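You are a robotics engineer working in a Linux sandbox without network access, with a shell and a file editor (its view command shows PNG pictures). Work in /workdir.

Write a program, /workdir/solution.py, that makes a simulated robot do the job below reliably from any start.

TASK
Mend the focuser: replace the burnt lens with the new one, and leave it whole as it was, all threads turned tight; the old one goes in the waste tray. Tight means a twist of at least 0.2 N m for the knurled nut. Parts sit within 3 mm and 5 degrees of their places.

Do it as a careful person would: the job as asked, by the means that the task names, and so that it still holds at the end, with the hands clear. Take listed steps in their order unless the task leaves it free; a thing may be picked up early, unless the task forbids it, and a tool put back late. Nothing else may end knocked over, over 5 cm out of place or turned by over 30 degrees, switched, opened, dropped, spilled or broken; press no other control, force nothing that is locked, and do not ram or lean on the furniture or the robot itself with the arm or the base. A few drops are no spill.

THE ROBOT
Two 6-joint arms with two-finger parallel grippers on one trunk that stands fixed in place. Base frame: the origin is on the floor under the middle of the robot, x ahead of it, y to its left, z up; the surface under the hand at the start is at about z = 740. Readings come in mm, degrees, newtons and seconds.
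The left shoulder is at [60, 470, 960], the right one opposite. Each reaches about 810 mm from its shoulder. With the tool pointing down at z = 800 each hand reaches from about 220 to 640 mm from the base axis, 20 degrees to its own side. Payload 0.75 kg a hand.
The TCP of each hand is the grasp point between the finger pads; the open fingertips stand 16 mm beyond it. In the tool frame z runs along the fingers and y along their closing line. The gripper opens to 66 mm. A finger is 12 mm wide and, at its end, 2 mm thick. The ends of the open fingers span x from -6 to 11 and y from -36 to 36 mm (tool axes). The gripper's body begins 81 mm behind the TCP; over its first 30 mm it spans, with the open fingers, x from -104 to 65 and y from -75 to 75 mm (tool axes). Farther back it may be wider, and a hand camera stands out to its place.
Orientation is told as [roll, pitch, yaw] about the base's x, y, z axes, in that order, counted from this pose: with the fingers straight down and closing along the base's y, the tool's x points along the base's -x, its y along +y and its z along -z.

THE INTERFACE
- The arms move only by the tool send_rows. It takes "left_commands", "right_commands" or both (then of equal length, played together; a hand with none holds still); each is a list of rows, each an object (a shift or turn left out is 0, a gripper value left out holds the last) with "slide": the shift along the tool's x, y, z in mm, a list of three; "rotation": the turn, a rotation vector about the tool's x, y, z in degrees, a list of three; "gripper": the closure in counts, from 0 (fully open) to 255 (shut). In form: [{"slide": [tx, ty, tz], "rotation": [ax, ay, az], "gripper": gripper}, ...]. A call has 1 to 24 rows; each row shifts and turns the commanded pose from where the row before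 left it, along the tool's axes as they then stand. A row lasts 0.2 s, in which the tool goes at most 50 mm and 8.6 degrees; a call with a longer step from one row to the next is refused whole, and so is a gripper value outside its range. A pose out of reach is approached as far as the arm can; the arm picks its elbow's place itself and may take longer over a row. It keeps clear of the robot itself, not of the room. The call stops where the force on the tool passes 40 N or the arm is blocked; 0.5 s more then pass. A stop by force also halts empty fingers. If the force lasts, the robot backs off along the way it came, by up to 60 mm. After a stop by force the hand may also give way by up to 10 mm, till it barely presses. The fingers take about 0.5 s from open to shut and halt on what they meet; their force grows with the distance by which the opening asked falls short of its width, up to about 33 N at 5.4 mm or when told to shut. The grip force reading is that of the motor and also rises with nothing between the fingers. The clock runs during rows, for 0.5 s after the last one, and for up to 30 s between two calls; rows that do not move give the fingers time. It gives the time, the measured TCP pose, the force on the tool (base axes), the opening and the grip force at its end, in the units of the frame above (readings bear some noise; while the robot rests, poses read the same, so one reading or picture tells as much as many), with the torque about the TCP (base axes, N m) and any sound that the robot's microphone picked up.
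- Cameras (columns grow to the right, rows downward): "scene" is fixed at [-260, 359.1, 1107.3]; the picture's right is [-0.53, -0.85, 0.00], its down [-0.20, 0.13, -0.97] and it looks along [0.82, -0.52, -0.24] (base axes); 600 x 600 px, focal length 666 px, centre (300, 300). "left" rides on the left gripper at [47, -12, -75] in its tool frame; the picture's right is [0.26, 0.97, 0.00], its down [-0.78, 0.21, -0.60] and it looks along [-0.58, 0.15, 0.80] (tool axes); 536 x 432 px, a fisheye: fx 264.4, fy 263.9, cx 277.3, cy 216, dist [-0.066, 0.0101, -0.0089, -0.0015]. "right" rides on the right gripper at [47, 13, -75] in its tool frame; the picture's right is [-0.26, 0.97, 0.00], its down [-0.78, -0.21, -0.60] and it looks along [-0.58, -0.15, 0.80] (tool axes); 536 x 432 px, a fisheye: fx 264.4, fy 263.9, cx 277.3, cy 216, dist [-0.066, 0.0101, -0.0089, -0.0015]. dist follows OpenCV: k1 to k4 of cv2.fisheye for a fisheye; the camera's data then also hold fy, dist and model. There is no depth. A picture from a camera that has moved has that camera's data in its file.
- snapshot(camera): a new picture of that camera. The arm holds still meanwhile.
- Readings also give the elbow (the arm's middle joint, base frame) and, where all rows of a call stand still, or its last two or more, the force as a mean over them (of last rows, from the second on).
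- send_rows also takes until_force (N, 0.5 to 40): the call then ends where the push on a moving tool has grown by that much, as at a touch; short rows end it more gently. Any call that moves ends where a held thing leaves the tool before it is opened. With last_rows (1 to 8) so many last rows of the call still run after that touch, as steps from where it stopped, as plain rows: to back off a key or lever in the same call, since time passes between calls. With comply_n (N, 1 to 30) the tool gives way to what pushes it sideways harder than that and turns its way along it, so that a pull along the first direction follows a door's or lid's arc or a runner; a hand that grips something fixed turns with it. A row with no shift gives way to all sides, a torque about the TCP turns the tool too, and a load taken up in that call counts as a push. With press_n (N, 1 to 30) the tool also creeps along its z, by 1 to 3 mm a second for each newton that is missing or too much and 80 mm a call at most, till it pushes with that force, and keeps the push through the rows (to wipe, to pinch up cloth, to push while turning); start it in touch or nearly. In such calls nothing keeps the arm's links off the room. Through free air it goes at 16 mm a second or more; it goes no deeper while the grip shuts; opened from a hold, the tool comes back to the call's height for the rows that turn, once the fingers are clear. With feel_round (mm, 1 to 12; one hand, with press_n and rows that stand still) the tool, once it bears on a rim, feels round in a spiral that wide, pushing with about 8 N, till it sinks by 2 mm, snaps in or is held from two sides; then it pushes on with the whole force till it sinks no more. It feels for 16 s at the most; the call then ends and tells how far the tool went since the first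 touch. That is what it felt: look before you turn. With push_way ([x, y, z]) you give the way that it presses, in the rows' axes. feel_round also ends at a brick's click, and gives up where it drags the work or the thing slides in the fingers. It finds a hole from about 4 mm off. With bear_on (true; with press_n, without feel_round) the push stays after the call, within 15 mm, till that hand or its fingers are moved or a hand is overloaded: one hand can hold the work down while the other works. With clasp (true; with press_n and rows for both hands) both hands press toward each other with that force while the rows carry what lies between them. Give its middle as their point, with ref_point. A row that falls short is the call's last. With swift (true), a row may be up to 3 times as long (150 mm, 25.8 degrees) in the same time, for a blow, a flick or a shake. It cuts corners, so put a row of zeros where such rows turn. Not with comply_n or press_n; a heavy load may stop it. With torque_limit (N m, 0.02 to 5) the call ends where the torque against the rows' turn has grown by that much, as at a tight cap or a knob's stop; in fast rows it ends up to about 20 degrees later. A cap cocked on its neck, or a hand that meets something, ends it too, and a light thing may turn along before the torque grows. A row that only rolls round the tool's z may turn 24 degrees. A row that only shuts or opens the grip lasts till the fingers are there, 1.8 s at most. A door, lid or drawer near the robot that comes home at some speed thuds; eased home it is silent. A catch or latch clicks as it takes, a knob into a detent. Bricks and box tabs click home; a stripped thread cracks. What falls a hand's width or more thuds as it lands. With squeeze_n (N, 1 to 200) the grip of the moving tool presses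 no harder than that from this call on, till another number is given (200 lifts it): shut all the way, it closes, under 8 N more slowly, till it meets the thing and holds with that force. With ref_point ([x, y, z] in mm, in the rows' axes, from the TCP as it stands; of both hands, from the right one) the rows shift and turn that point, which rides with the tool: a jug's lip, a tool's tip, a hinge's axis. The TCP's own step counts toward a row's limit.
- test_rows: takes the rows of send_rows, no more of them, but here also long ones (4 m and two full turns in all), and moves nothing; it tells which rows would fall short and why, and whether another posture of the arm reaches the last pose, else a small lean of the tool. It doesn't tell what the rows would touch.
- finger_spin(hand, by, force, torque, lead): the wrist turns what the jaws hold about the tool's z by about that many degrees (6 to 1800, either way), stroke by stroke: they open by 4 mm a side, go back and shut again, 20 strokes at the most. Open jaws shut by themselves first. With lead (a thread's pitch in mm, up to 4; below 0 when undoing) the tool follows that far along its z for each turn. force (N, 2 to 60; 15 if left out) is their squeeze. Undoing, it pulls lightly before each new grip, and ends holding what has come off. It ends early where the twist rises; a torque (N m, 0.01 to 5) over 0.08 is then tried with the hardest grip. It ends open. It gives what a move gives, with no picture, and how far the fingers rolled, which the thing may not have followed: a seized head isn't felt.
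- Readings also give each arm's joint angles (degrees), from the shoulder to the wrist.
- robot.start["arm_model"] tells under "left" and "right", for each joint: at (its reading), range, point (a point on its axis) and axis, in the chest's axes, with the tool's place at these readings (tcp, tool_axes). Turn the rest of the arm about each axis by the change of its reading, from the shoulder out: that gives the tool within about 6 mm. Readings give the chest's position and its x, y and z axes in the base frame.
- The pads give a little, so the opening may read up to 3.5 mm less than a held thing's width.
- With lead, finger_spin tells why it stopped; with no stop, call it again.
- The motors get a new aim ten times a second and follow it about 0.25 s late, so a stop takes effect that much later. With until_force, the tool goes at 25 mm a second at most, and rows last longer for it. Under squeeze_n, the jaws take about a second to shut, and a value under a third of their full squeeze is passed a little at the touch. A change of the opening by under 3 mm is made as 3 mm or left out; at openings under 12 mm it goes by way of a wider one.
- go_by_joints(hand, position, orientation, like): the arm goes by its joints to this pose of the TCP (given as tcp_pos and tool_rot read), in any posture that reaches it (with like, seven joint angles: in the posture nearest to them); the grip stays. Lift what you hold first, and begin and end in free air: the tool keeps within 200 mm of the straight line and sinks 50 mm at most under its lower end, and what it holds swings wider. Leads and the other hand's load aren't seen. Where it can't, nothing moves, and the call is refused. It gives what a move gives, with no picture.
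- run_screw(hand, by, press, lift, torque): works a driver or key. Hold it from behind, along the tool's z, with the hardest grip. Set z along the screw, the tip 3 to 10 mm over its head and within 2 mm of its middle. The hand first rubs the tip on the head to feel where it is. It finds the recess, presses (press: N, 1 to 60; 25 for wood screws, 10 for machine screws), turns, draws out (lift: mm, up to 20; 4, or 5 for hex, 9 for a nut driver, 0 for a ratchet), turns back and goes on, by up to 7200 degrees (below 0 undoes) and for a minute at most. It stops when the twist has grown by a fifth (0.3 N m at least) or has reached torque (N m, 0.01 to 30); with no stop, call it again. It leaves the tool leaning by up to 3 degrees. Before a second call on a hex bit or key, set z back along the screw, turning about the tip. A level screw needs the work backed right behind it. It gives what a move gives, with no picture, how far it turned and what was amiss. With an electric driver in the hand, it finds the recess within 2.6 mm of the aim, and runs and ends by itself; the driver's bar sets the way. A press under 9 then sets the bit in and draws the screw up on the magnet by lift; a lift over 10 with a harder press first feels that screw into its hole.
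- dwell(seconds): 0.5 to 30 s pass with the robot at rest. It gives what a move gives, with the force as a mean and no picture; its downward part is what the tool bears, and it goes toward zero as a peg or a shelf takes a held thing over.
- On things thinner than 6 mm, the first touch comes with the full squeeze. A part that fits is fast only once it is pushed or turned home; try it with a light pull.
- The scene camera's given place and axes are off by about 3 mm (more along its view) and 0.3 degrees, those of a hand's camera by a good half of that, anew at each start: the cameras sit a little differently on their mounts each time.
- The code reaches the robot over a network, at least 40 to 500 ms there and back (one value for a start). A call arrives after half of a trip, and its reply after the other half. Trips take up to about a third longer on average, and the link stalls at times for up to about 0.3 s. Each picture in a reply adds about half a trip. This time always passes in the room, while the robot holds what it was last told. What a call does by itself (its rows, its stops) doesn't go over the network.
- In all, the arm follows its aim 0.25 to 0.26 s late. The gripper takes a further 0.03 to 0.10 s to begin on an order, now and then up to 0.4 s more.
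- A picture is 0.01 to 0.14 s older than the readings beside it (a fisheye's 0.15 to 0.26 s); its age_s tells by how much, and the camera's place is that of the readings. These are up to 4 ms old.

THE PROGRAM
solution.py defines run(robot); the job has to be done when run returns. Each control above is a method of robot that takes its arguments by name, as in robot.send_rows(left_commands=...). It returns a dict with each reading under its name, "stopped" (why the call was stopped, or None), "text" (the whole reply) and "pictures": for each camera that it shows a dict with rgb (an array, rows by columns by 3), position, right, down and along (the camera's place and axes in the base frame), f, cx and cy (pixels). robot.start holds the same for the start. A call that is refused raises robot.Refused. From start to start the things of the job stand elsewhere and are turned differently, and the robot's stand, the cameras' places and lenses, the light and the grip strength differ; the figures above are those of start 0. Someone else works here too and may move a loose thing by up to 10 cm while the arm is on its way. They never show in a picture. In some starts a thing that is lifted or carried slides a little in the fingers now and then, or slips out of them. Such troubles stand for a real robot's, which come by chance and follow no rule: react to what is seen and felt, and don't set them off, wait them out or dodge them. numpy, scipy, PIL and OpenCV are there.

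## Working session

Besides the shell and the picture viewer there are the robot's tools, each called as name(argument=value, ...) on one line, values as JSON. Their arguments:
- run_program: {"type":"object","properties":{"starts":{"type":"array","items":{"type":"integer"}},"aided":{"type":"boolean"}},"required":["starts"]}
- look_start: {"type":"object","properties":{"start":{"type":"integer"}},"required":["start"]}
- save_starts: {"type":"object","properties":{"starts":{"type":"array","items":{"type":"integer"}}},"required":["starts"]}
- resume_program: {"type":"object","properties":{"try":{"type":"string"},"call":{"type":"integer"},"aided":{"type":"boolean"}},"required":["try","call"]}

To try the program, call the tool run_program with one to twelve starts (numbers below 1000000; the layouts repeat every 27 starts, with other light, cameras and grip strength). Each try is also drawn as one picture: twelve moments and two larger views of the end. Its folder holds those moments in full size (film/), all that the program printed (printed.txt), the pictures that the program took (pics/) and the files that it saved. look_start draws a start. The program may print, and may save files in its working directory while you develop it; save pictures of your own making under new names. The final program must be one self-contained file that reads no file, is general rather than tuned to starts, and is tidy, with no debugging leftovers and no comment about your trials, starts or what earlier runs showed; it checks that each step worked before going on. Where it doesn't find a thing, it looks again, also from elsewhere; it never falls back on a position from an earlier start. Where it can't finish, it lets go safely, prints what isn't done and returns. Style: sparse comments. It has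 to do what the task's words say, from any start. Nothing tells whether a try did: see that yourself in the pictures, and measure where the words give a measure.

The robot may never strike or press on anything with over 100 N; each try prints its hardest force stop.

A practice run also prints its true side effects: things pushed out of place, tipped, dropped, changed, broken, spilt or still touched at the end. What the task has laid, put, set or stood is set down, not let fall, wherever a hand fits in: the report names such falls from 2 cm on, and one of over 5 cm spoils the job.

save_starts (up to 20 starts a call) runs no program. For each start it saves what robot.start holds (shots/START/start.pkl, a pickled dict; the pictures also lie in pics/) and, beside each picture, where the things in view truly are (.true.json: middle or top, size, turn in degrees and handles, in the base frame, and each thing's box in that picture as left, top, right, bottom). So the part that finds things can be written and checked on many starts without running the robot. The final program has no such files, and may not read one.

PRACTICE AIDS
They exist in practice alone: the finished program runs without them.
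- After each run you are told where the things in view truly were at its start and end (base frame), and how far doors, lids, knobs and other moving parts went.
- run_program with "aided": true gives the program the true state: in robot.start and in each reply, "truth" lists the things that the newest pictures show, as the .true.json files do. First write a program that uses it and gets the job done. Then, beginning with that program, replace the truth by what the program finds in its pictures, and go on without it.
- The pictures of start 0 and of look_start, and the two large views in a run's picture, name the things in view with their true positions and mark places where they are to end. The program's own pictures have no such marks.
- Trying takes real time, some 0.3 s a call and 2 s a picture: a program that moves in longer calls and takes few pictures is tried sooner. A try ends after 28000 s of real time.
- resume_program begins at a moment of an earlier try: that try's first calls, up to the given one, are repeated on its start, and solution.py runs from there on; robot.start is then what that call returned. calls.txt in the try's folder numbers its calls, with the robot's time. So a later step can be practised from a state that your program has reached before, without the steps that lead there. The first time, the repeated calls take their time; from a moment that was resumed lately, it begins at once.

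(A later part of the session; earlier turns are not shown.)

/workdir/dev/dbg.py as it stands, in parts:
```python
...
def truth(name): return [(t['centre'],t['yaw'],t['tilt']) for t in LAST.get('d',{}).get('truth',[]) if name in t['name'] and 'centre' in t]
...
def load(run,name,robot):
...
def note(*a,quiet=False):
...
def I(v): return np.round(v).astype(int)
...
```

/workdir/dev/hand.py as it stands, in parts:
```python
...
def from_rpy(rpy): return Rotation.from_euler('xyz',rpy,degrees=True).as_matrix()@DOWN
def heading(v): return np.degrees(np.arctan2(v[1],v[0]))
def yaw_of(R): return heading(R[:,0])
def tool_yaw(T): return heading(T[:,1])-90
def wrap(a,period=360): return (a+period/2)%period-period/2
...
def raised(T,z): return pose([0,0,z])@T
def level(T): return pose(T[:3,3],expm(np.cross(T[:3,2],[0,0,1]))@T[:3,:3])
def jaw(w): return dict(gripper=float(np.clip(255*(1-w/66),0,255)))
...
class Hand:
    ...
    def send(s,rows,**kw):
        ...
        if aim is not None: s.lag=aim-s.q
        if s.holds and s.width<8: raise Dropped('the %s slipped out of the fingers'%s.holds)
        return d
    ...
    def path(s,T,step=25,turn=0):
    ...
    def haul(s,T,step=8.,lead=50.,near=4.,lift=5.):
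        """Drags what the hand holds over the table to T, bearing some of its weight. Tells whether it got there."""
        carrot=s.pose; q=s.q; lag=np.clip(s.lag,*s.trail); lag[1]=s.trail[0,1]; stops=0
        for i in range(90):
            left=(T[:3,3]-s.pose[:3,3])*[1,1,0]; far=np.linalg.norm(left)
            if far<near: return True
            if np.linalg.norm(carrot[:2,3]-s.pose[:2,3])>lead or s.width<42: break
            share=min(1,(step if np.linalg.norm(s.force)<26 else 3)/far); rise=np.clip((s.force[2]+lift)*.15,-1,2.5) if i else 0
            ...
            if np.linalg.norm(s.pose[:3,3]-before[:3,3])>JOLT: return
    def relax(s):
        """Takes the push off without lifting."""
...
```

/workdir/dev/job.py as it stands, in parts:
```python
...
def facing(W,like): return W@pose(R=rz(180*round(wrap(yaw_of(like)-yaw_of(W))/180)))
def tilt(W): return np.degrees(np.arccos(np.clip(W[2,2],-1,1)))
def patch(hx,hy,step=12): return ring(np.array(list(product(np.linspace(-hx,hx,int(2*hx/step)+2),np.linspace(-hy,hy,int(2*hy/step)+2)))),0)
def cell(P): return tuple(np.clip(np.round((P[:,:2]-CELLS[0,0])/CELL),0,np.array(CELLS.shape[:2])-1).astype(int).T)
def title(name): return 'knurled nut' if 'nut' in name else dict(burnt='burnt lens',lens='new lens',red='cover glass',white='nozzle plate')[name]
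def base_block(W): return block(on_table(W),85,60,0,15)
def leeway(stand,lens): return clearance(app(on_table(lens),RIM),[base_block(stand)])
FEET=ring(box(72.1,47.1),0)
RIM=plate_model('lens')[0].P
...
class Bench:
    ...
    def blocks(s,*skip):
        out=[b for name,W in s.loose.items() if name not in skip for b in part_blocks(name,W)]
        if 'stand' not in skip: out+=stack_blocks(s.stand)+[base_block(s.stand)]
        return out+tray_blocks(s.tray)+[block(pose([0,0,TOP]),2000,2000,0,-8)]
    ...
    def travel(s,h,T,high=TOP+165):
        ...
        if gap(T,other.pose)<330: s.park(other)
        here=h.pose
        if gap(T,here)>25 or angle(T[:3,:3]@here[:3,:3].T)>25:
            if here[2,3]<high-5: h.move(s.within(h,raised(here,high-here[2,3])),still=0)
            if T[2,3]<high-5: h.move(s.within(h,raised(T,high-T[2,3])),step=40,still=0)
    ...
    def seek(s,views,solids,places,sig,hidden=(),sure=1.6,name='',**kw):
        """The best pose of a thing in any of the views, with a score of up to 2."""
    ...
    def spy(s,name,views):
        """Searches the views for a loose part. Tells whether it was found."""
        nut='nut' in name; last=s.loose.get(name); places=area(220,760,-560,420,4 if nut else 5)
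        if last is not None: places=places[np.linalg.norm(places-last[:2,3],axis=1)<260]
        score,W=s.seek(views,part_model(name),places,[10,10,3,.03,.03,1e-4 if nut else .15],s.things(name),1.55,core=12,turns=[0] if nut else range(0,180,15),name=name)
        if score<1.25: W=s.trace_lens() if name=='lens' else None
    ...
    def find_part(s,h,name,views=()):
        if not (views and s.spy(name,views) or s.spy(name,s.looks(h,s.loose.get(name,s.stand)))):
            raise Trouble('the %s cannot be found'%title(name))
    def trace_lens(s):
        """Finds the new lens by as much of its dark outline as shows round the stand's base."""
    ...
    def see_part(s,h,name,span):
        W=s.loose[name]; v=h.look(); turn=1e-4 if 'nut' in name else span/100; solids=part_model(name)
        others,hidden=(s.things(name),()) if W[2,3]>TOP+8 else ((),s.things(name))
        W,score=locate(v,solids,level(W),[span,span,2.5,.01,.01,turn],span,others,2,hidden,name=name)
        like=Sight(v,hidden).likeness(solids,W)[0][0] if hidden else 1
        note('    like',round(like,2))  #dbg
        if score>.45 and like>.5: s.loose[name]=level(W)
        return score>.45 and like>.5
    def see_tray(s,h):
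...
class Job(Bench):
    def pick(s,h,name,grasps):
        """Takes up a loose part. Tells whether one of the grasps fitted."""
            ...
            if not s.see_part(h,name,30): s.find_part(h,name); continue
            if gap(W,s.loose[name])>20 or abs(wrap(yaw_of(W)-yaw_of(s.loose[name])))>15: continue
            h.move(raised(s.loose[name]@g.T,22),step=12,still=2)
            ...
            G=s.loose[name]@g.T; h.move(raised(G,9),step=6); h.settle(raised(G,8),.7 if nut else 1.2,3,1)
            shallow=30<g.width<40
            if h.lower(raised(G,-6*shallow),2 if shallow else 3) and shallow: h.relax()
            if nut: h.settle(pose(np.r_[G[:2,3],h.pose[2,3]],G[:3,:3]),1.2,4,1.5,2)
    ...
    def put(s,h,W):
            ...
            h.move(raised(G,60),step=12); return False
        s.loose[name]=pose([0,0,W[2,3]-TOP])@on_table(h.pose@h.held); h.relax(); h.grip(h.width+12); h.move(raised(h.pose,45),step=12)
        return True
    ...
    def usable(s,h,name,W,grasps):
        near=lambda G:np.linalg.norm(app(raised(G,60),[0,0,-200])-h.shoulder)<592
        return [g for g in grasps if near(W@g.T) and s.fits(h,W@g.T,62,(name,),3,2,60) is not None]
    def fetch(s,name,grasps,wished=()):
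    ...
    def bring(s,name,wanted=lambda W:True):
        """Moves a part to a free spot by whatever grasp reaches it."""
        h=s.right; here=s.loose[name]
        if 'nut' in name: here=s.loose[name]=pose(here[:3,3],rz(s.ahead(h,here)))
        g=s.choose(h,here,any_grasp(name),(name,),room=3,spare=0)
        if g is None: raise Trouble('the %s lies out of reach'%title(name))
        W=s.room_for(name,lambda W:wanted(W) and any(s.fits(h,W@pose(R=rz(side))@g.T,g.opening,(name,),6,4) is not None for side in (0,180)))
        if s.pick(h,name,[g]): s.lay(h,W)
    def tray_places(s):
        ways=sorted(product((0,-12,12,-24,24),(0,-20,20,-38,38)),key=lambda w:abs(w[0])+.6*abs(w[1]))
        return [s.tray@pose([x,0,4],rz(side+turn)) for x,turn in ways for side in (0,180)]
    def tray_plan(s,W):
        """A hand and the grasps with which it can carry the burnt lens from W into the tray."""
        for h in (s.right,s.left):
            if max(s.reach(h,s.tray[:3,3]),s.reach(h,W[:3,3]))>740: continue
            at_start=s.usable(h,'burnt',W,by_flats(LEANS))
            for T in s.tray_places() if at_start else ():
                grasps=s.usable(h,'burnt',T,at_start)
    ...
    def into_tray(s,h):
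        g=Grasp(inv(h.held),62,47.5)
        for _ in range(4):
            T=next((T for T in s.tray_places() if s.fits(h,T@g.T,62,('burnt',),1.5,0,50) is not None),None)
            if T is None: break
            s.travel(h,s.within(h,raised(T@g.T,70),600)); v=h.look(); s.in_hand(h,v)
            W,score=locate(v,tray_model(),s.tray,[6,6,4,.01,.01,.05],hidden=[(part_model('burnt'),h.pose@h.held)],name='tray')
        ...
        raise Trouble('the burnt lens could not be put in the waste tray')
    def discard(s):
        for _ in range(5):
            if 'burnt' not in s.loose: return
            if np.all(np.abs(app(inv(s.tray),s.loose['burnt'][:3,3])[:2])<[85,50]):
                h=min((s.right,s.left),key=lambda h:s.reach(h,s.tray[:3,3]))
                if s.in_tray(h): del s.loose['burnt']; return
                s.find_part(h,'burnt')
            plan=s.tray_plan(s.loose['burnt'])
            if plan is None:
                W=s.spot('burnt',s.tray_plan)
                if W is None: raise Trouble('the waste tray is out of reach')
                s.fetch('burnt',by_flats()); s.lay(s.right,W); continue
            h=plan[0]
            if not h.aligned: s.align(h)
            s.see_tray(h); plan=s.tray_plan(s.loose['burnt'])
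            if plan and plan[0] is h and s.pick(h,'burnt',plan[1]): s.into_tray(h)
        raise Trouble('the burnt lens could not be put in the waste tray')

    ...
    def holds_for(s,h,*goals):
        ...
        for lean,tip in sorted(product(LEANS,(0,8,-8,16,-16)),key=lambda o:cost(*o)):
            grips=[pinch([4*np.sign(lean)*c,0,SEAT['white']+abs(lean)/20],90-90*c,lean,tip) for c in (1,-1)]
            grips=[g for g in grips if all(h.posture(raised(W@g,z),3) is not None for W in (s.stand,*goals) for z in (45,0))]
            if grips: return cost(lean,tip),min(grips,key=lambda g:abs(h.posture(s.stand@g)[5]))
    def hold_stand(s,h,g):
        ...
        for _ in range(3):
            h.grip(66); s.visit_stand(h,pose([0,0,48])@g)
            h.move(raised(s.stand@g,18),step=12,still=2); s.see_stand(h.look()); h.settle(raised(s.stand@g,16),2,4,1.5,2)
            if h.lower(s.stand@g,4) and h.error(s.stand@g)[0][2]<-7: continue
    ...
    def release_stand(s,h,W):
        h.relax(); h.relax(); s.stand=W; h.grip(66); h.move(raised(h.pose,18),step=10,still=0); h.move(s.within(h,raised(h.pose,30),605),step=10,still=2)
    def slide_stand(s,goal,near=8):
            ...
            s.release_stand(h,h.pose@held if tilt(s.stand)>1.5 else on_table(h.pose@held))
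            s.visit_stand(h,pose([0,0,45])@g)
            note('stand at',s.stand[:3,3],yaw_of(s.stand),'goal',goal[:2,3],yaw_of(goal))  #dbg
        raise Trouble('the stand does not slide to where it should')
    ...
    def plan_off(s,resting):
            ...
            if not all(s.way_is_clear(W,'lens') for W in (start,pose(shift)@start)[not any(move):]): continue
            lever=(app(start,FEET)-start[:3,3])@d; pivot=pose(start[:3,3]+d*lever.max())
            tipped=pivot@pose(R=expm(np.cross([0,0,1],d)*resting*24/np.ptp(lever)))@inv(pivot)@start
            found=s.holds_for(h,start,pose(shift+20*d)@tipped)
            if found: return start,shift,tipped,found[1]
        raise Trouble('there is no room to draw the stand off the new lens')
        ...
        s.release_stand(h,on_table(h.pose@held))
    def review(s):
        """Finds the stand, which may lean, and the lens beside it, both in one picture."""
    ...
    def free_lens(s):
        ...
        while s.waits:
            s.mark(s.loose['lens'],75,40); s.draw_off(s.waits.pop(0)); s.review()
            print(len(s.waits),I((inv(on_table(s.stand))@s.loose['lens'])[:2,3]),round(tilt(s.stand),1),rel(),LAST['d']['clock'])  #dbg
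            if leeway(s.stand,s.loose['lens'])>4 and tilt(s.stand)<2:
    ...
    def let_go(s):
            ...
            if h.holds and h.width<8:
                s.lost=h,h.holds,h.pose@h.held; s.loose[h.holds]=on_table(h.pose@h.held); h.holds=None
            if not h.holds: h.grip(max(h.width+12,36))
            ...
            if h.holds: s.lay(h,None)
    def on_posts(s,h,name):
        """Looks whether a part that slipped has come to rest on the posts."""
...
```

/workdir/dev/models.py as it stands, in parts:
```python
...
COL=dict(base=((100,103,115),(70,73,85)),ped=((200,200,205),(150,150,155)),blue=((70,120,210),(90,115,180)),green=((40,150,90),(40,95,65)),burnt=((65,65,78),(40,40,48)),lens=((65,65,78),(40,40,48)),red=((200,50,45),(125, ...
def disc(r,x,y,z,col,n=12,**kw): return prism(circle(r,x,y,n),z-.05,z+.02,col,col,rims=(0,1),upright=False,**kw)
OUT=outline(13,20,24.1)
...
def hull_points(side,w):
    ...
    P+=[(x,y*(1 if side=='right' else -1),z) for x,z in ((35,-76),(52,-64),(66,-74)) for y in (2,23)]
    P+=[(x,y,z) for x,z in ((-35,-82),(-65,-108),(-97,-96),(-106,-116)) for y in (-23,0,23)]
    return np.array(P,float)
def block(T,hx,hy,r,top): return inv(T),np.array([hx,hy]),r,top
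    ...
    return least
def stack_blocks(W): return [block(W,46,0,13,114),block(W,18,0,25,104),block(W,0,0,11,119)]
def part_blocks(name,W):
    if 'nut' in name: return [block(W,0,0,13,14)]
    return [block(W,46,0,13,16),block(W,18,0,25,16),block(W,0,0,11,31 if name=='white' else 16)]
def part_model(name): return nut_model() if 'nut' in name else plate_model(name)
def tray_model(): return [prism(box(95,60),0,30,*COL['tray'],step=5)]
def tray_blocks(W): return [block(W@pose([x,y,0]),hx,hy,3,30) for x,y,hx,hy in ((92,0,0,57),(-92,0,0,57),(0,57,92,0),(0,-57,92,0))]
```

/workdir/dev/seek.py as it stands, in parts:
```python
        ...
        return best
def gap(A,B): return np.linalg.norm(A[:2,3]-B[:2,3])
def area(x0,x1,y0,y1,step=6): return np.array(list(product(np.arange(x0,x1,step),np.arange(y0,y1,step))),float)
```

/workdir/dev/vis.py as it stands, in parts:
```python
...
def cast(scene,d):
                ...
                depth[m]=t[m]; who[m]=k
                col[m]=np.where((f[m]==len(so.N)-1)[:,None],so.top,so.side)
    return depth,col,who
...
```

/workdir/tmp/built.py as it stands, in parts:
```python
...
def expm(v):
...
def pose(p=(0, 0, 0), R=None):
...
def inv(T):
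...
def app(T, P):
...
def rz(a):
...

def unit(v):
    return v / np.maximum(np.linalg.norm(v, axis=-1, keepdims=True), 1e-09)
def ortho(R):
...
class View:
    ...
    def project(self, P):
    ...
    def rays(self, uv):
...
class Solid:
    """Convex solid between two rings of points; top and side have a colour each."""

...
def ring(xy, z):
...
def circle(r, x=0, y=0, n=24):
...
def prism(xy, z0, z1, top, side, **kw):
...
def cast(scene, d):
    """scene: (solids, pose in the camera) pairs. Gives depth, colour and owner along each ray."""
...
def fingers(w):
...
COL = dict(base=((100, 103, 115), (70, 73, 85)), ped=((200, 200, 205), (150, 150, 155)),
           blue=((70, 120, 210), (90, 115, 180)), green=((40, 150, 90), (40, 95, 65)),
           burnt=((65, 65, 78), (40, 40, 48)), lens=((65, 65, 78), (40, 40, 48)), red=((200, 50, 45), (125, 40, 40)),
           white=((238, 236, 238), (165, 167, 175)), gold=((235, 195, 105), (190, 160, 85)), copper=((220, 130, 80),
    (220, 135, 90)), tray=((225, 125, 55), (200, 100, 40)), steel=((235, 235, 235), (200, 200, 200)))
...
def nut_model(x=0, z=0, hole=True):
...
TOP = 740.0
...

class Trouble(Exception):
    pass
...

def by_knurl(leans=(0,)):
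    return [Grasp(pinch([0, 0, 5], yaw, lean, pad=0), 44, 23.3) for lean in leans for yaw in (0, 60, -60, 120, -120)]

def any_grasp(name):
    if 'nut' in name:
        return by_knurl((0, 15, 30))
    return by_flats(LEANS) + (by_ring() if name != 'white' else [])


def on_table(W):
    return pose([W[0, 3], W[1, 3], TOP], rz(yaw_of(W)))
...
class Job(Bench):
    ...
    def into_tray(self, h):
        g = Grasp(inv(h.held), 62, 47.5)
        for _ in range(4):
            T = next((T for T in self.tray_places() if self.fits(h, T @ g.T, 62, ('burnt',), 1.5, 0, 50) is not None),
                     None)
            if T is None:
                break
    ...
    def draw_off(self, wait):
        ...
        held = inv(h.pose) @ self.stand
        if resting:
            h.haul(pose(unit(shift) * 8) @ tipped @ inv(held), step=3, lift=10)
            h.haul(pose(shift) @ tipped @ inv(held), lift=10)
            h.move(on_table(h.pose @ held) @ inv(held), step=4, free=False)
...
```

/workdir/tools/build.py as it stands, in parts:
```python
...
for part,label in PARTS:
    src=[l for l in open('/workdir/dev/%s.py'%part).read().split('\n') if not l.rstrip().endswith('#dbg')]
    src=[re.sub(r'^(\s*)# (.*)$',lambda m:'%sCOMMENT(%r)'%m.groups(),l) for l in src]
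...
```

View /workdir/tmp/a.png

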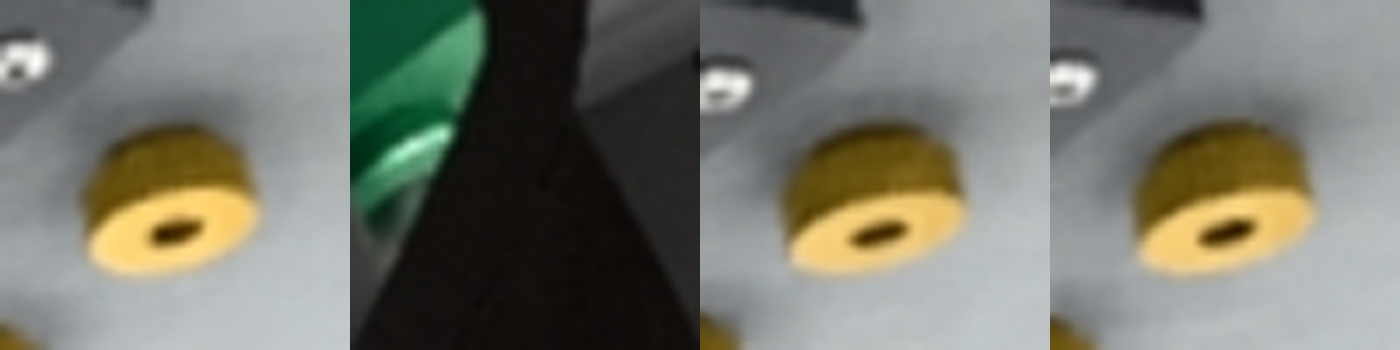

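```bash
cd /workdir; mkdir -p old/v049; cp dev/*.py old/v049/; python3 - <<'E'
import re
def sub(path,a,b,n=1):
    t=open(path).read(); assert t.count(a)>=1,(path,a[:60]); assert n==0 or t.count(a)==n,(path,a[:60],t.count(a)); open(path,'w').write(t.replace(a,b))
V,M,H,S,J=['dev/%s.py'%n for n in 'vis models hand seek job'.split()]
sub(V,"(f[m]==len(so.N)-1)[:,None]","(f[m]>=len(so.N)-2)[:,None]")
sub(V,'"""Convex solid between two rings of points; top and side have a colour each."""','"""Convex solid between two rings of points; its ends and its side have a colour each."""')
sub(V,"def unit(v)","""def ry(a): return expm([0,np.radians(a),0])
def heading(v): return np.degrees(np.arctan2(v[1],v[0]))
def yaw_of(R): return heading(R[:,0])
def unit(v)""")
sub(H,"""def heading(v): return np.degrees(np.arctan2(v[1],v[0]))
def yaw_of(R): return heading(R[:,0])
""","")
sub(H,"def level(T): return pose(T[:3,3],expm(np.cross(T[:3,2],[0,0,1]))@T[:3,:3])","""def tilt(W): return np.degrees(np.arccos(np.clip(W[2,2],-1,1)))
def slope(W): return 90-abs(90-tilt(W))
def level(T): return pose(T[:3,3],expm(np.cross(T[:3,2],[0,0,np.sign(T[2,2])]))@T[:3,:3])
def settled(W): return level(W) if slope(W)<5 else W""")
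sub(J,"def tilt(W): return np.degrees(np.arccos(np.clip(W[2,2],-1,1)))\n","")
sub(M,"def disc(r,x,y,z,col,n=12,**kw): return prism(circle(r,x,y,n),z-.05,z+.02,col,col,rims=(0,1),upright=False,**kw)",
"def disc(r,x,y,z,col,n=12,**kw): return prism(circle(r,x,y,n),z-.05,z+.02,col,col,rims=(z==0,z>0),upright=False,**kw)")
sub(M,"""def stack_blocks(W): return [block(W,46,0,13,114),block(W,18,0,25,104),block(W,0,0,11,119)]
def part_blocks(name,W):
    if 'nut' in name: return [block(W,0,0,13,14)]
    return [block(W,46,0,13,16),block(W,18,0,25,16),block(W,0,0,11,31 if name=='white' else 16)]
def part_model(name): return nut_model() if 'nut' in name else plate_model(name)
""","""def middle(W): return app(W,[0,0,7])
def part_blocks(name,W):
    F=pose(middle(W)-[0,0,7],rz(yaw_of(W))); top=16+np.abs(W[2,:2])@[59,24]
    if 'nut' in name: return [block(F,0,0,13,14+6*np.hypot(*W[2,:2]))]
    return [block(F,46,0,13,top),block(F,18,0,25,top),block(F,0,0,11,31 if name=='white' else 16)]
def stack_blocks(W,top='white',nuts=(-1,1)):
    posts=[block(W@pose([46*x,0,0]),0,0,13 if x in nuts else 4,114) for x in (-1,1)]
    return posts+part_blocks(top,W@pose([0,0,SEAT[top]]))
def part_model(name):
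    if 'nut' in name: return nut_model()+[prism(circle(8.5),0,5,*COL['gold']),disc(3.9,0,0,0,(90,75,50))]
    holes=[disc(4.4,x,0,0,(15,15,18),weight=.5) for x in (-46,46)]
    return plate_model(name)+holes+([disc(15.6,0,0,0,GLASS[name],24,weight=.5)] if name in GLASS else [])
def lowest(name,W): return app(W,np.vstack([so.P for so in part_model(name)]))[:,2].min()
FLIP=pose(R=np.diag([1.,-1,-1]))
def other_side(name): return pose([0,0,19 if 'nut' in name else 12])@FLIP
""")
sub(M,"for x,z in ((-35,-82),(-65,-108),(-97,-96),(-106,-116)) for y in (-23,0,23)]","for x,z in ((-35,-82),(-65,-108),(-97,-96),(-106,-116)) for y in (-23,0,23)]\n    P+=[(x,y,z) for x in (-35,35) for y in (-35,35) for z in (-150,-190,-230)]")
t=open(S).read()
t=t.replace("def gap(A,B)",'''def coloured(name,I):
    """Which of the opponent colours belong to a part."""
    light,red,yellow=np.moveaxis(I[...,:3],-1,0); golden=(yellow>40)&(red<.72*yellow)
    if 'nut' in name: return golden
    if name=='red': return (red>45)&(yellow<.8*red)
    if name=='white': return (light>214)&(np.abs(yellow)<25)|(red>50)&(yellow>.8*red)
    return (light<78)&(np.abs(red)<25)|golden
def stray(v,name,things,P):
    """For each point, 1 where a view shows the part's colour unexplained, -1 where it shows another, else 0."""
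    sight=Sight(v); uv=np.stack(np.meshgrid(np.arange(.5,v.w,2),np.arange(.5,v.h,2)),-1); size=uv.shape[:2]
    depth,col,_=cast([(S,sight.C@W) for S,W in things],v.rays(uv.reshape(-1,2)))
    known=cv2.dilate(coloured(name,col@OPPONENT).reshape(size).astype(np.uint8),np.ones((5,5)))
    Q=app(sight.C,P); i,j=np.clip(v.project(Q)//2,0,np.array(size[::-1])-1).astype(int).T; I=sight.at(P.reshape(len(P)//100,100,3)).reshape(-1,4)
    open_view=(I[:,3]>.9)&(np.linalg.norm(Q,axis=1)<depth.reshape(size)[j,i]+3)
    return open_view*np.where(coloured(name,I),1-known[j,i].astype(int),-1)
def postures(name,cloud):
    """Ways in which a part may fill a cloud of points."""
    if 'nut' in name:
        return [pose(cloud.mean(0),rz(yaw)@ry(tip))@pose([0,0,-8]) for tip,yaw in [(0,0),(180,0)]+list(product((45,90),range(0,360,45)))]
    x=np.linalg.svd(cloud-cloud.mean(0),full_matrices=False)[2][0]; pitch=-np.degrees(np.arcsin(x[2]))
    turns=[rz(heading(x))@ry(p)@expm([np.radians(roll),0,0]) for p in {0,10*round(pitch/10)} for roll in range(0,360,30)]
    return [pose(cloud.mean(0),R)@pose([0,0,-6]) for R in turns]
def gap(A,B)''')
open(S,'w').write(t)

# hand
sub(H,"""        carrot=s.pose; q=s.q; lag=np.clip(s.lag,*s.trail); lag[1]=s.trail[0,1]; stops=0
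""","""        carrot=s.pose; q=s.q; lag=np.clip(s.lag,*s.trail); lag[1]=s.trail[0,1]; stops=0; way=unit((T-s.pose)[:3,3]*[1,1,0])
""")
sub(H,"            if far<near: return True\n","            if far<near or left@way<1: return True\n")
sub(H,"    def relax(s):","""    def give_way(s):
        \"\"\"Follows the push on the tool until little is left of it.\"\"\"
        for _ in range(8):
            if np.linalg.norm(s.force)<7: return
            s.move(pose(np.clip(s.force*.25,-3,3))@s.pose,free=False)
    def relax(s):""")

# job
sub(J,"""def by_knurl(leans=(0,)):""","""def by_tab(leans=(0,20,-20,38,-38)):
    return [Grasp(pinch([x,0,3+abs(lean)/20],yaw,lean),46,32.5) for lean in leans for x in (-47,47) for yaw in (0,180)]
def by_knurl(leans=(0,)):""")
sub(J,"""def any_grasp(name):
    if 'nut' in name: return by_knurl((0,15,30))
    return by_flats(LEANS)+(by_ring() if name!='white' else [])
""","""def round_knurl():
    ways=product(((0,3),(24,4),(48,4),(70,4),(90,4),(138,0),(160,1),(180,1.5)),(1,-1),range(0,360,30))
    return [Grasp(pinch([0,0,9.5],yaw,lean*sign)@pose([0,0,deep]),40,23.3) for (lean,deep),sign,yaw in ways]
def any_grasp(name,W):
    \"\"\"The grasps from above on a part, whichever way it lies.\"\"\"
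    if 'nut' in name: grasps=by_knurl((0,15,30)) if tilt(W)<5 and W[2,3]<TOP+8 else round_knurl()
    else:
        grasps=by_flats(LEANS+(42,-42))+by_tab()
        grasps+=[g._replace(T=g.T@pose(R=expm([tip,0,0])),opening=56) for g in by_flats(LEANS) for tip in (0,.15,-.15)]
        grasps+=[g._replace(T=pose([0,0,15])@FLIP@g.T) for g in grasps]+(by_ring() if name!='white' else [])
    level_enough=.2 if 'nut' in name else .6
    return [g for g in grasps if (W@g.T)[2,2]<-.68 and abs((W@g.T)[2,1])<level_enough]
def grip_angle(held): return np.degrees(np.arctan2(-held[0,2],-held[2,2]))
def landing(name,held,spot):
    \"\"\"Tool poses that set a part down on a spot, as far right way up as its lie in the fingers allows.\"\"\"
    turn=grip_angle(held); sign=np.sign(turn); size=abs(turn); pivot=pose([3,0,11]); poses=[]
    if size>145: steps=[(size-180,180)]
    elif 'nut' in name: steps=[(min(size,42),size-min(size,42))]
    else:
        # A plate is stood on one end, and swivels in the fingers as it is laid flat.
        lean=35+(size-35)/3; steps=np.linspace((lean,size-lean),(30,0),8)
    for lean,tip in steps:
        G=pose(R=spot[:3,:3]@DOWN@ry(-sign*lean)); W=G@pivot@pose(R=ry(sign*(lean+tip)-turn))@inv(pivot)@held
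        shift=sign*59*(1-np.cos(np.radians(tip)))*(len(steps)>1)
        poses.append(pose(app(spot,[shift,0,0])-np.r_[middle(W)[:2],lowest(name,W)])@G)
    return poses
""")
sub(J,"out+=stack_blocks(s.stand)+[base_block(s.stand)]","out+=stack_blocks(s.stand,s.stack[-1],s.nuts)+[base_block(s.stand)]")
sub(J,"""        here=h.pose
        if gap(T,here)>25""","""        here=h.pose
        if h.holds and abs(grip_angle(h.held))>43: high+=45
        if gap(T,here)>25""")
sub(J,"""        nut='nut' in name; last=s.loose.get(name); places=area(220,760,-560,420,4 if nut else 5)
""","""        nut='nut' in name; last=s.loose.get(name); places=area(220,760,-560,420,4 if nut else 5)
        if last is not None and not upright(last): return False
""")
sub(J,"""        if not (views and s.spy(name,views) or s.spy(name,s.looks(h,s.loose.get(name,s.stand)))):
            raise Trouble('the %s cannot be found'%title(name))
""","""        if not (views and s.spy(name,views) or s.spy(name,s.looks(h,s.loose.get(name,s.stand)))): s.hunt(h,name)
    def strays(s,name,views):
        \"\"\"Clouds of points near a part's last place that have its colour in the views, the likeliest first.\"\"\"
        P=CELLS[s.free]; P=P[np.linalg.norm(P-s.loose.get(name,s.stand)[:2,3],axis=1)<300]
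        P=np.vstack([ring(P[:len(P)//100*100],TOP+z) for z in range(7,135,6)])
        votes=np.array([stray(v,name,s.things(name),P) for v in views]); P=P[(votes.sum(0)>1)&(votes.min(0)>=0)]
        for _ in range(2):
            if len(P)<4: return
            size=18 if 'nut' in name else 65; some=P[::len(P)//600+1]
            mid=some[(np.linalg.norm(some[:,None]-some,axis=2)<size*.6).sum(1).argmax()]
            for _ in range(3): near=np.linalg.norm(P-mid,axis=1)<size; mid=P[near].mean(0)
            yield P[near]
            P=P[~near]
    def rate(s,name,W,views):
        \"\"\"Fits a part freely in the last view, and scores that pose in all of them.\"\"\"
        solids,others=part_model(name),s.things(name); spin=1e-4 if 'nut' in name else .2
        for span in (10,0): W,_=locate(views[-1],solids,W,[8,8,8,.25,.25,spin],span,others,name='hunt')
        floor=min((0,13),key=lambda z:abs(lowest(name,W)-TOP-z)); over=lowest(name,W)-TOP-floor
        lies=slope(W)<10 and abs(over)<8
        if lies:
            W=level(W); ray=W[:3,3]-views[-1].T[:3,3]; W=pose(ray*(TOP+floor-lowest(name,W))/ray[2])@W
        scores=[locate(v,solids,W,[1.5,1.5,.5,.02,.02,spin/10],0,others,name='hunt')[1] for v in views]
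        return (np.mean(scores)+scores[-1])/2+.06*lies-.03*max(0,-over-3)*(not lies),W
    def hunt(s,h,name):
        \"\"\"Finds a part that may lie any way up, and on anything.\"\"\"
        views=[]
        for v in s.looks(h,s.loose.get(name,s.stand)):
            views.append(v)
            for cloud in s.strays(name,views) if len(views)>2 else ():
                useful=sorted(views,key=lambda v:-gap(v.T,pose(cloud.mean(0))))[-3:]
                found=sorted((s.rate(name,W,useful) for W in postures(name,cloud)),key=lambda f:-f[0])[:5]
                note('hunt',name,len(cloud),cloud.mean(0),[(round(f,2),I(W[:3,3]),round(tilt(W))) for f,W in found])  #dbg
                if found[0][0]<.35: continue
                W=found[0][1]; high=clearance(middle(W)[None],stack_blocks(on_table(s.stand)))<130
                useful.append(s.overlook(h,W,max(W[2,3]-TOP+70,165 if high else 95),back=20))
                score,W=max((s.rate(name,W@side,useful) for _,W in found for side in (np.eye(4),other_side(name))),key=lambda f:f[0])
                note('hunted',name,round(score,2),middle(W),round(tilt(W)),round(yaw_of(W)),truth_of(name))  #dbg
                if score>.5: s.loose[name]=W; return
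        raise Trouble('the %s cannot be found'%title(name))
""")
sub(J,"def on_table(W)","def upright(W): return tilt(W)<5 and W[2,3]<TOP+8\ndef on_table(W)")
sub(J,"by_knurl((0,15,30)) if tilt(W)<5 and W[2,3]<TOP+8 else","by_knurl((0,15,30)) if upright(W) else")
sub(J,"""        others,hidden=(s.things(name),()) if W[2,3]>TOP+8 else ((),s.things(name))
        W,score=locate(v,solids,level(W),[span,span,2.5,.01,.01,turn],span,others,2,hidden,name=name)
""","""        others,hidden=((),s.things(name)) if upright(W) else (s.things(name),()); rise,tip=(2.5,.01) if slope(W)<5 else (span,.08)
        W,score=locate(v,solids,settled(W),[span,span,rise,tip,tip,turn],span,others,2,hidden,name=name)
""")
sub(J,"        if score>.45 and like>.5: s.loose[name]=level(W)\n","        if score>.45 and like>.5: s.loose[name]=settled(W)\n")
sub(J,"""    def pick(s,h,name,grasps):""","""    def lie_of(s,h,name):
        \"\"\"A part's pose. A nut has no front, so its axes are turned to suit the hand.\"\"\"
        W=s.loose[name]
        if 'nut' in name:
            z=W[:3,2]; y=np.cross([0,0,1],z) if slope(W)>5 else rz(s.ahead(h,W))[:,1]
            s.loose[name]=pose(W[:3,3],ortho(np.array([np.cross(unit(y),z),unit(y),z]).T))
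        return s.loose[name]
    def pick(s,h,name,grasps):""")
sub(J,"""            W=s.loose[name]
            if nut: W=s.loose[name]=pose(W[:3,3],rz(s.ahead(h,W)))
            g=s.choose(h,W,grasps,(name,),room=3,spare=0)
""","""            W=s.lie_of(h,name); g=s.choose(h,W,grasps,(name,),room=2,spare=0)
""")
sub(J,"abs(wrap(yaw_of(W)-yaw_of(s.loose[name])))>15: continue","angle(W[:3,:3].T@s.loose[name][:3,:3])>15: continue")
sub(J,"            shallow=30<g.width<40\n","            shallow=35<g.width<40\n")
sub(J,"s.loose[name]=pose([0,0,W[2,3]-TOP])@on_table(h.pose@h.held); h.relax()","s.loose[name]=level(raised(h.pose@h.held,h.error(G)[0][2])); h.relax()")
sub(J,"""        h=s.right; here=s.loose[name]
        if 'nut' in name: here=s.loose[name]=pose(here[:3,3],rz(s.ahead(h,here)))
        g=s.choose(h,here,any_grasp(name),(name,),room=3,spare=0)
        if g is None: raise Trouble('the %s lies out of reach'%title(name))
""","""        h=s.right; here=s.lie_of(h,name); g=s.choose(h,here,any_grasp(name,here),(name,),room=2,spare=0)
        if g is None: raise Trouble('the %s cannot be gripped where it lies'%title(name))
        if abs(grip_angle(inv(g.T)))>43: return s.turn_over(h,name,g)
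""")
sub(J,"""    def tray_places(s):
        ways=sorted(product((0,-12,12,-24,24),(0,-20,20,-38,38)),key=lambda w:abs(w[0])+.6*abs(w[1]))
        return [s.tray@pose([x,0,4],rz(side+turn)) for x,turn in ways for side in (0,180)]
""","""    def turn_over(s,h,name,g):
        \"\"\"Takes a part that lies the wrong way up, and sets it down turned as far as one grasp allows.\"\"\"
        def way(spot):
            for W in (spot,spot@pose(R=rz(180))):
                poses=landing(name,inv(g.T),W); hull=np.vstack([app(G,hull_points(h.side,66)) for G in poses])
                if all(s.fits(h,G,60,(name,),7,3,45) is not None for G in poses[::7]) and s.free[cell(hull[hull[:,2]<TOP+130])].mean()>.97:
                    if abs(grip_angle(inv(g.T)))<145 or 'nut' in name or s.fits(h,pinch(W[:3,3]+[0,0,6],yaw_of(W),42),66,(name,),7,3) is not None: return W
        spot=s.spot(name,lambda W:way(W) is not None)
        if spot is None: raise Trouble('there is no room to turn the %s over'%title(name))
        spot=way(spot)
        if not s.pick(h,name,[g]): return
        poses=landing(name,h.held,spot); s.travel(h,raised(poses[0],40)); h.move(raised(poses[0],10),step=8); h.lower(raised(poses[0],-10))
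        note('landed',h.error(poses[0])[0],h.force,round(grip_angle(h.held)),truth_of(name))  #dbg
        for G in poses[1:]:
            h.move(raised(G,-3),step=5,free=False)
            note('  swivel',h.error(G)[0],h.force,h.width,truth_of(name))  #dbg
        s.loose[name]=spot; h.relax(); h.grip(h.width+12); h.move(raised(h.pose,50),step=12); s.hunt(h,name)
    def tray_places(s,like):
        ways=sorted(product((0,-12,12,-24,24),(0,-20,20,-38,38)),key=lambda w:abs(w[0])+.6*abs(w[1]))
        lie=pose([0,0,4]) if like[2,2]>0 else pose([0,0,20])@FLIP
        return [s.tray@pose([x,0,0],rz(side+turn))@lie for x,turn in ways for side in (0,180)]
""")
sub(J,"s.fits(h,W@g.T,62,(name,),3,2,60) is not None]","s.fits(h,W@g.T,min(62,g.opening),(name,),3,2,60) is not None]")
sub(J,"""    def tray_plan(s,W):
        \"\"\"A hand and the grasps with which it can carry the burnt lens from W into the tray.\"\"\"
""","""    def tray_plan(s,W,offered=by_flats(LEANS)):
        \"\"\"A hand and the grasps with which it can carry the burnt lens from W into the tray.\"\"\"
""")
sub(J,"""            at_start=s.usable(h,'burnt',W,by_flats(LEANS))
            for T in s.tray_places() if at_start else ():""","""            at_start=s.usable(h,'burnt',W,offered)
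            for T in s.tray_places(W) if at_start else ():""")
sub(J,"""        g=Grasp(inv(h.held),62,47.5)
        for _ in range(4):
            T=next((T for T in s.tray_places() if s.fits(h,T@g.T,62,('burnt',),1.5,0,50) is not None),None)
            if T is None: break
            s.travel(h,s.within(h,raised(T@g.T,70),600));""","""        for _ in range(4):
            g=inv(h.held); T=next((T for T in s.tray_places(h.pose@h.held) if s.fits(h,T@g,h.width+12,('burnt',),1.5,0,50) is not None),None)
            if T is None: break
            s.travel(h,s.within(h,raised(T@g,70),600));""")
sub(J,"""    def discard(s):
        for _ in range(5):
            if 'burnt' not in s.loose: return
            if np.all(np.abs(app(inv(s.tray),s.loose['burnt'][:3,3])[:2])<[85,50]):
                h=min((s.right,s.left),key=lambda h:s.reach(h,s.tray[:3,3]))
                if s.in_tray(h): del s.loose['burnt']; return
                s.find_part(h,'burnt')
            plan=s.tray_plan(s.loose['burnt'])
            if plan is None:
                W=s.spot('burnt',s.tray_plan)
                if W is None: raise Trouble('the waste tray is out of reach')
                s.fetch('burnt',by_flats()); s.lay(s.right,W); continue
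            h=plan[0]
            if not h.aligned: s.align(h)
            s.see_tray(h); plan=s.tray_plan(s.loose['burnt'])
""","""    def discard(s):
        def planned():
            W=s.loose['burnt']
            return s.tray_plan(W) or s.tray_plan(W,[g for g in any_grasp('burnt',W) if not 35<g.width<40])
        for _ in range(6):
            if 'burnt' not in s.loose: return
            W=s.loose['burnt']
            if np.all(np.abs(app(inv(s.tray),W[:3,3])[:2])<[85,50]) and middle(W)[2]<TOP+20 and slope(W)<10:
                h=min((s.right,s.left),key=lambda h:s.reach(h,s.tray[:3,3]))
                if s.in_tray(h): del s.loose['burnt']; return
                s.hunt(h,'burnt')
            plan=planned()
            if plan is None: s.bring('burnt',s.tray_plan); continue
            h=plan[0]
            if not h.aligned: s.align(h)
            s.see_tray(h); plan=planned()
""")
sub(J,"pinch([4*np.sign(lean)*c,0,SEAT['white']+abs(lean)/20]","pinch([4*np.sign(lean)*c,0,SEAT['white']-9+abs(lean)/8]")
sub(J,"h.grip(66); s.visit_stand(h,pose([0,0,48])@g)\n            h.move(raised(s.stand@g,18),step=12,still=2); s.see_stand(h.look()); h.settle(raised(s.stand@g,16),2,4,1.5,2)",
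      "h.grip(66); s.visit_stand(h,pose([0,0,56])@g)\n            h.move(raised(s.stand@g,27),step=12,still=2); s.see_stand(h.look()); h.settle(raised(s.stand@g,25),2,4,1.5,2)")
sub(J,"for W in (s.stand,*goals) for z in (45,0))]","for W in (s.stand,*goals) for z in (52,0))]")
sub(J,"h.relax(); h.relax(); s.stand=W; h.grip(66); h.move(raised(h.pose,18),step=10,still=0)","h.relax(); h.relax(); s.stand=W; h.grip(66); h.move(raised(h.pose,27),step=10,still=0)")
sub(J,"            s.visit_stand(h,pose([0,0,45])@g)\n","            s.visit_stand(h,pose([0,0,54])@g)\n")
sub(J,"""            lever=(app(start,FEET)-start[:3,3])@d; pivot=pose(start[:3,3]+d*lever.max())
            tipped=pivot@pose(R=expm(np.cross([0,0,1],d)*resting*24/np.ptp(lever)))@inv(pivot)@start
            found=s.holds_for(h,start,pose(shift+20*d)@tipped)
""","""            tipped=tipped_up(start,d,24*resting); found=s.holds_for(h,start,pose(shift+20*d)@tipped)
""")
sub(J,"FEET=ring(","""def tipped_up(W,way,rise):
    \"\"\"The stand's pose when it is tipped on its feet toward a direction, till the far ones have risen by so much.\"\"\"
    lever=(app(W,FEET)-W[:3,3])@way; pivot=pose(W[:3,3]+way*lever.max())
    return pivot@pose(R=expm(np.cross([0,0,1],way)*rise/np.ptp(lever)))@inv(pivot)@W
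FEET=ring(""")
sub(J,"    def review(s):","""    def pry(s,seconds):
        \"\"\"Leans the stand toward the wedged lens, so that its weight levers the lens loose.\"\"\"
        h=s.right; F=on_table(s.stand); way=F[:3,1]*np.sign((inv(F)@s.loose['lens'])[1,3]); tipped=tipped_up(F,way,16)
        found=s.holds_for(h,tipped,pose(way*seconds/10)@tipped)
        if not found: return
        s.hold_stand(h,found[1]); held=inv(h.pose)@s.stand
        for t in range(0,seconds,30):
            h.haul(pose(way*t/10)@tipped@inv(held),step=3,near=2); h.bide(30)
        h.give_way(); s.release_stand(h,on_table(h.pose@held))
    def review(s):""")
sub(J,"""            s.mark(s.loose['lens'],75,40); s.draw_off(s.waits.pop(0)); s.review()
""","""            s.mark(s.loose['lens'],75,40); wait=s.waits.pop(0)
            if wait<0: s.pry(-wait)
            else: s.draw_off(wait)
            s.review()
""")
sub(J,"""        if resting:
            h.haul(pose(unit""","""        if resting:
            if wait>60: h.bide(wait)
            h.haul(pose(unit""")
t=open(J).read(); a=t.index("    def on_posts(s,h,name):")
t=t[:a]+'''    def reclaim(s,h,name):
        """Finds a part that has slipped, and lays it on the table unless it fell where it belongs."""
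        h.grip(66); W=s.loose[name]
        if name=='burnt' and gap(W,s.tray)<150 and s.in_tray(h): del s.loose[name]; return
        s.hunt(h,name)
        if name in SEAT and gap(s.loose[name],s.stand)<4 and tilt(s.loose[name])<5 and abs(s.loose[name][2,3]-TOP-SEAT[name])<4:
            if abs(wrap(yaw_of(s.loose[name])-yaw_of(s.stand),180))<5: s.stack.append(name); del s.loose[name]; return
        for _ in range(6):
            W=s.loose[name]
            if upright(W) or name=='burnt' and (len(s.tight)==2 or slope(W)<5 and W[2,3]<TOP+21): return
            s.bring(name)
        raise Trouble('the %s could not be laid right way up'%title(name))
    def recover(s):
        s.let_go()
        if s.lost: s.reclaim(*s.lost); s.lost=None
    def undone(s):
        steps={'the burnt lens is not taken out':'burnt' in s.stack,'the burnt lens is not in the waste tray':'burnt' in s.stack or 'burnt' in s.loose or 'burnt' in (s.right.holds,s.left.holds)}
        steps.update({'the %s is not on the posts'%title(kind):kind not in s.stack for kind in ('lens','red','white')})
        steps['the nuts are not both tight']=len(s.tight)<2 and ('burnt' not in s.stack or s.nuts!={-1:0,1:0})
        steps['the stand is not back in its place']=s.home is not None and gap(s.stand,s.home)>30
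        return [step for step,left in steps.items() if left]
    def give_up(s):
        """Leaves things as safely and tidily as it can."""
        steps=[s.let_go]
        if s.home is not None and len(s.nuts)==2: steps.append(lambda:s.slide_stand(s.home,15))
        for step in steps+[s.let_go,lambda:s.park(s.right),lambda:s.park(s.left)]:
            try: step()
            except (Trouble,s.robot.Refused) as error: print('While tidying up:',error)

def run(robot):
    job=Job(robot); patience=8; trouble=None
    while patience>0:
        try:
            if trouble: job.recover()
            job.mend(); print('The focuser is mended.')
            return
        except (Trouble,robot.Refused) as error:
            trouble=error; patience-={Dropped:1,Hopeless:8}.get(type(error),2); print('Setback:',error)
            note('TROUBLE',error)  #dbg
    job.give_up(); print('Not done:','; '.join(job.undone() or [str(trouble)]))
'''
t=t.replace("s.lost=h,h.holds,h.pose@h.held; s.loose[h.holds]=on_table(h.pose@h.held); h.holds=None","s.lost=h,h.holds; s.loose[h.holds]=on_table(h.pose@h.held); h.holds=None")
open(J,'w').write(t)
sub(H,"raise Dropped('the %s slipped out of the fingers'%s.holds)","raise Dropped('the %s slipped out of the fingers'%title(s.holds))")
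l="def title(name): return 'knurled nut' if 'nut' in name else dict(burnt='burnt lens',lens='new lens',red='cover glass',white='nozzle plate')[name]\n"
sub(J,l,""); sub(H,"class Trouble(",l+"class Trouble(")
open('dev/dbg.py','a').write('''def truth_of(name):
    return truth('knurled nut' if 'nut' in name else dict(burnt='burnt lens',red='cover glass',white='nozzle plate').get(name,'lens')) if name!='lens' else [(t['centre'],t['yaw'],t['tilt']) for t in LAST.get('d',{}).get('truth',[]) if t['name']=='lens' and 'centre' in t]
''')
E
python3 tools/build.py tmp/built.py | grep -v unread
```

```text
unused: ['stroke']
2280 lines
```

```bash
cd /workdir; cat > tmp/t.py <<'E'
import sys,time;sys.path[:0]=['/workdir/dev']
from job import *
import seek,job
seek.note=lambda *a,**k:0
class R: start=pickle.load(open('/workdir/shots/0/start.pkl','rb'))
def views(r):
    L=pickle.load(open('/workdir/runs/%s/log.pkl'%r,'rb')); out={}
    for l in L:
        if l[0]=='look':
            v=View(l[3]); m=l[4]; v.T=pose(m['raw'][:3,3]+m['dp'],m['dR']@m['raw'][:3,:3])@m['mount']; v.blind=[(fingers(m['width']),inv(m['mount']))]; v.n=m['n']; out[v.n]=v
    return out
def test(j,name,vs):
    t=time.time()
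    for cloud in j.strays(name,vs):
        t1=time.time(); found=sorted((j.rate(name,W,vs) for W in postures(name,cloud)),key=lambda f:-f[0])[:6]
        print(name,len(cloud),cloud.mean(0),np.ptp(cloud,axis=0),round(t1-t,1),round(time.time()-t1,1)); print('   ',[(round(f,2),*I(middle(W)),round(tilt(W)),round(yaw_of(W))) for f,W in found])
j=Job(R()); j.free[(CELLS[...,0]>240)&(CELLS[...,0]<660)]=True
V=views('033_start107'); j.stand=pose([346,-163,740],rz(162)); j.tray=pose([497,175,740],rz(39)); j.loose['burnt']=pose([404,84,740])
test(j,'burnt',[V[103],V[106],V[107]]); test(j,'burnt',[V[104],V[106],V[107]])
V=views('049_start1'); L=pickle.load(open('/workdir/runs/049_start1/log.pkl','rb'))
j.stand=[l[3] for l in L if l[0]=='fit' and l[2]=='stand' and l[1]<79][-1]; j.tray=pose([410,-64,740],rz(2)); j.stack=['blue','green','lens','red','white']; j.nuts={}; j.loose={'nut -1':pose([490,-200,740]),'nut 1':pose([555,-255,740])}
test(j,'nut -1',[V[74],V[78],V[79]]); test(j,'nut -1',[V[78],V[79],V[80]])
for name in ('white','red'):
    print(name,[(l[1],I(l[3][:3,3])) for l in L if l[0]=='fit' and l[2]==name])
E
python3 tmp/t.py
```

```text
burnt 1065 [401.05  64.63 767.24] [70. 90. 72.] 0.3 1.5
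    [(np.float64(0.35), np.int64(403), np.int64(60), np.int64(779), 31, -60), (np.float64(0.28), np.int64(406), np.int64(68), np.int64(762), 141, -60), (np.float64(0.27), np.int64(404), np.int64(61), np.int64(775), 9, -62), (np.float64(0.26), np.int64(404), np.int64(61), np.int64(773), 171, -62), (np.float64(0.22), np.int64(402), np.int64(64), np.int64(763), 153, -58), (np.float64(0.2), np.int64(395), np.int64(67), np.int64(766), 94, -66)]
burnt 1209 [400.55  58.91 770.67] [80. 95. 84.] 0.3 2.9
    [(np.float64(0.17), np.int64(403), np.int64(63), np.int64(771), 151, -86), (np.float64(0.13), np.int64(403), np.int64(64), np.int64(770), 60, -92), (np.float64(0.13), np.int64(403), np.int64(63), np.int64(770), 122, -91), (np.float64(0.1), np.int64(410), np.int64(62), np.int64(761), 160, -89), (np.float64(0.1), np.int64(407), np.int64(62), np.int64(762), 180, -91), (np.float64(0.09), np.int64(404), np.int64(63), np.int64(770), 39, -91)]
burnt 23 [381.52  32.83 837.  ] [25. 25. 24.] 3.2 1.4
    [(np.float64(0.37), np.int64(382), np.int64(33), np.int64(836), 152, -49), (np.float64(0.25), np.int64(383), np.int64(35), np.int64(839), 5, -49), (np.float64(0.18), np.int64(380), np.int64(34), np.int64(836), 178, -48), (np.float64(0.17), np.int64(382), np.int64(32), np.int64(838), 32, -48), (np.float64(0.14), np.int64(382), np.int64(32), np.int64(836), 146, -51), (np.float64(0.11), np.int64(385), np.int64(34), np.int64(838), 33, -48)]
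nut -1 45 [ 508.89 -210.78  751.27] [20. 20. 12.] 0.4 2.1
    [(np.float64(1.04), np.int64(509), np.int64(-211), np.int64(747), 0, 45), (np.float64(1.04), np.int64(509), np.int64(-210), np.int64(747), 0, 0), (np.float64(1.04), np.int64(509), np.int64(-210), np.int64(747), 0, 0), (np.float64(1.04), np.int64(509), np.int64(-210), np.int64(747), 0, -46), (np.float64(1.01), np.int64(510), np.int64(-211), np.int64(747), 0, 93), (np.float64(0.87), np.int64(511), np.int64(-210), np.int64(745), 14, -93)]
nut -1 66 [ 509.24 -211.21  754.55] [20. 20. 24.] 0.3 2.1
    [(np.float64(1.05), np.int64(509), np.int64(-210), np.int64(747), 0, 0), (np.float64(1.05), np.int64(509), np.int64(-210), np.int64(747), 0, 90), (np.float64(1.05), np.int64(509), np.int64(-210), np.int64(747), 0, -92), (np.float64(1.03), np.int64(509), np.int64(-210), np.int64(747), 0, -45), (np.float64(0.68), np.int64(510), np.int64(-210), np.int64(748), 29, 139), (np.float64(0.66), np.int64(510), np.int64(-211), np.int64(749), 29, -180)]
white [(73, array([ 315, -196,  741])), (74, array([ 315, -196,  740]))]
red [(66, array([ 587, -406,  738])), (67, array([ 586, -406,  738]))]
```

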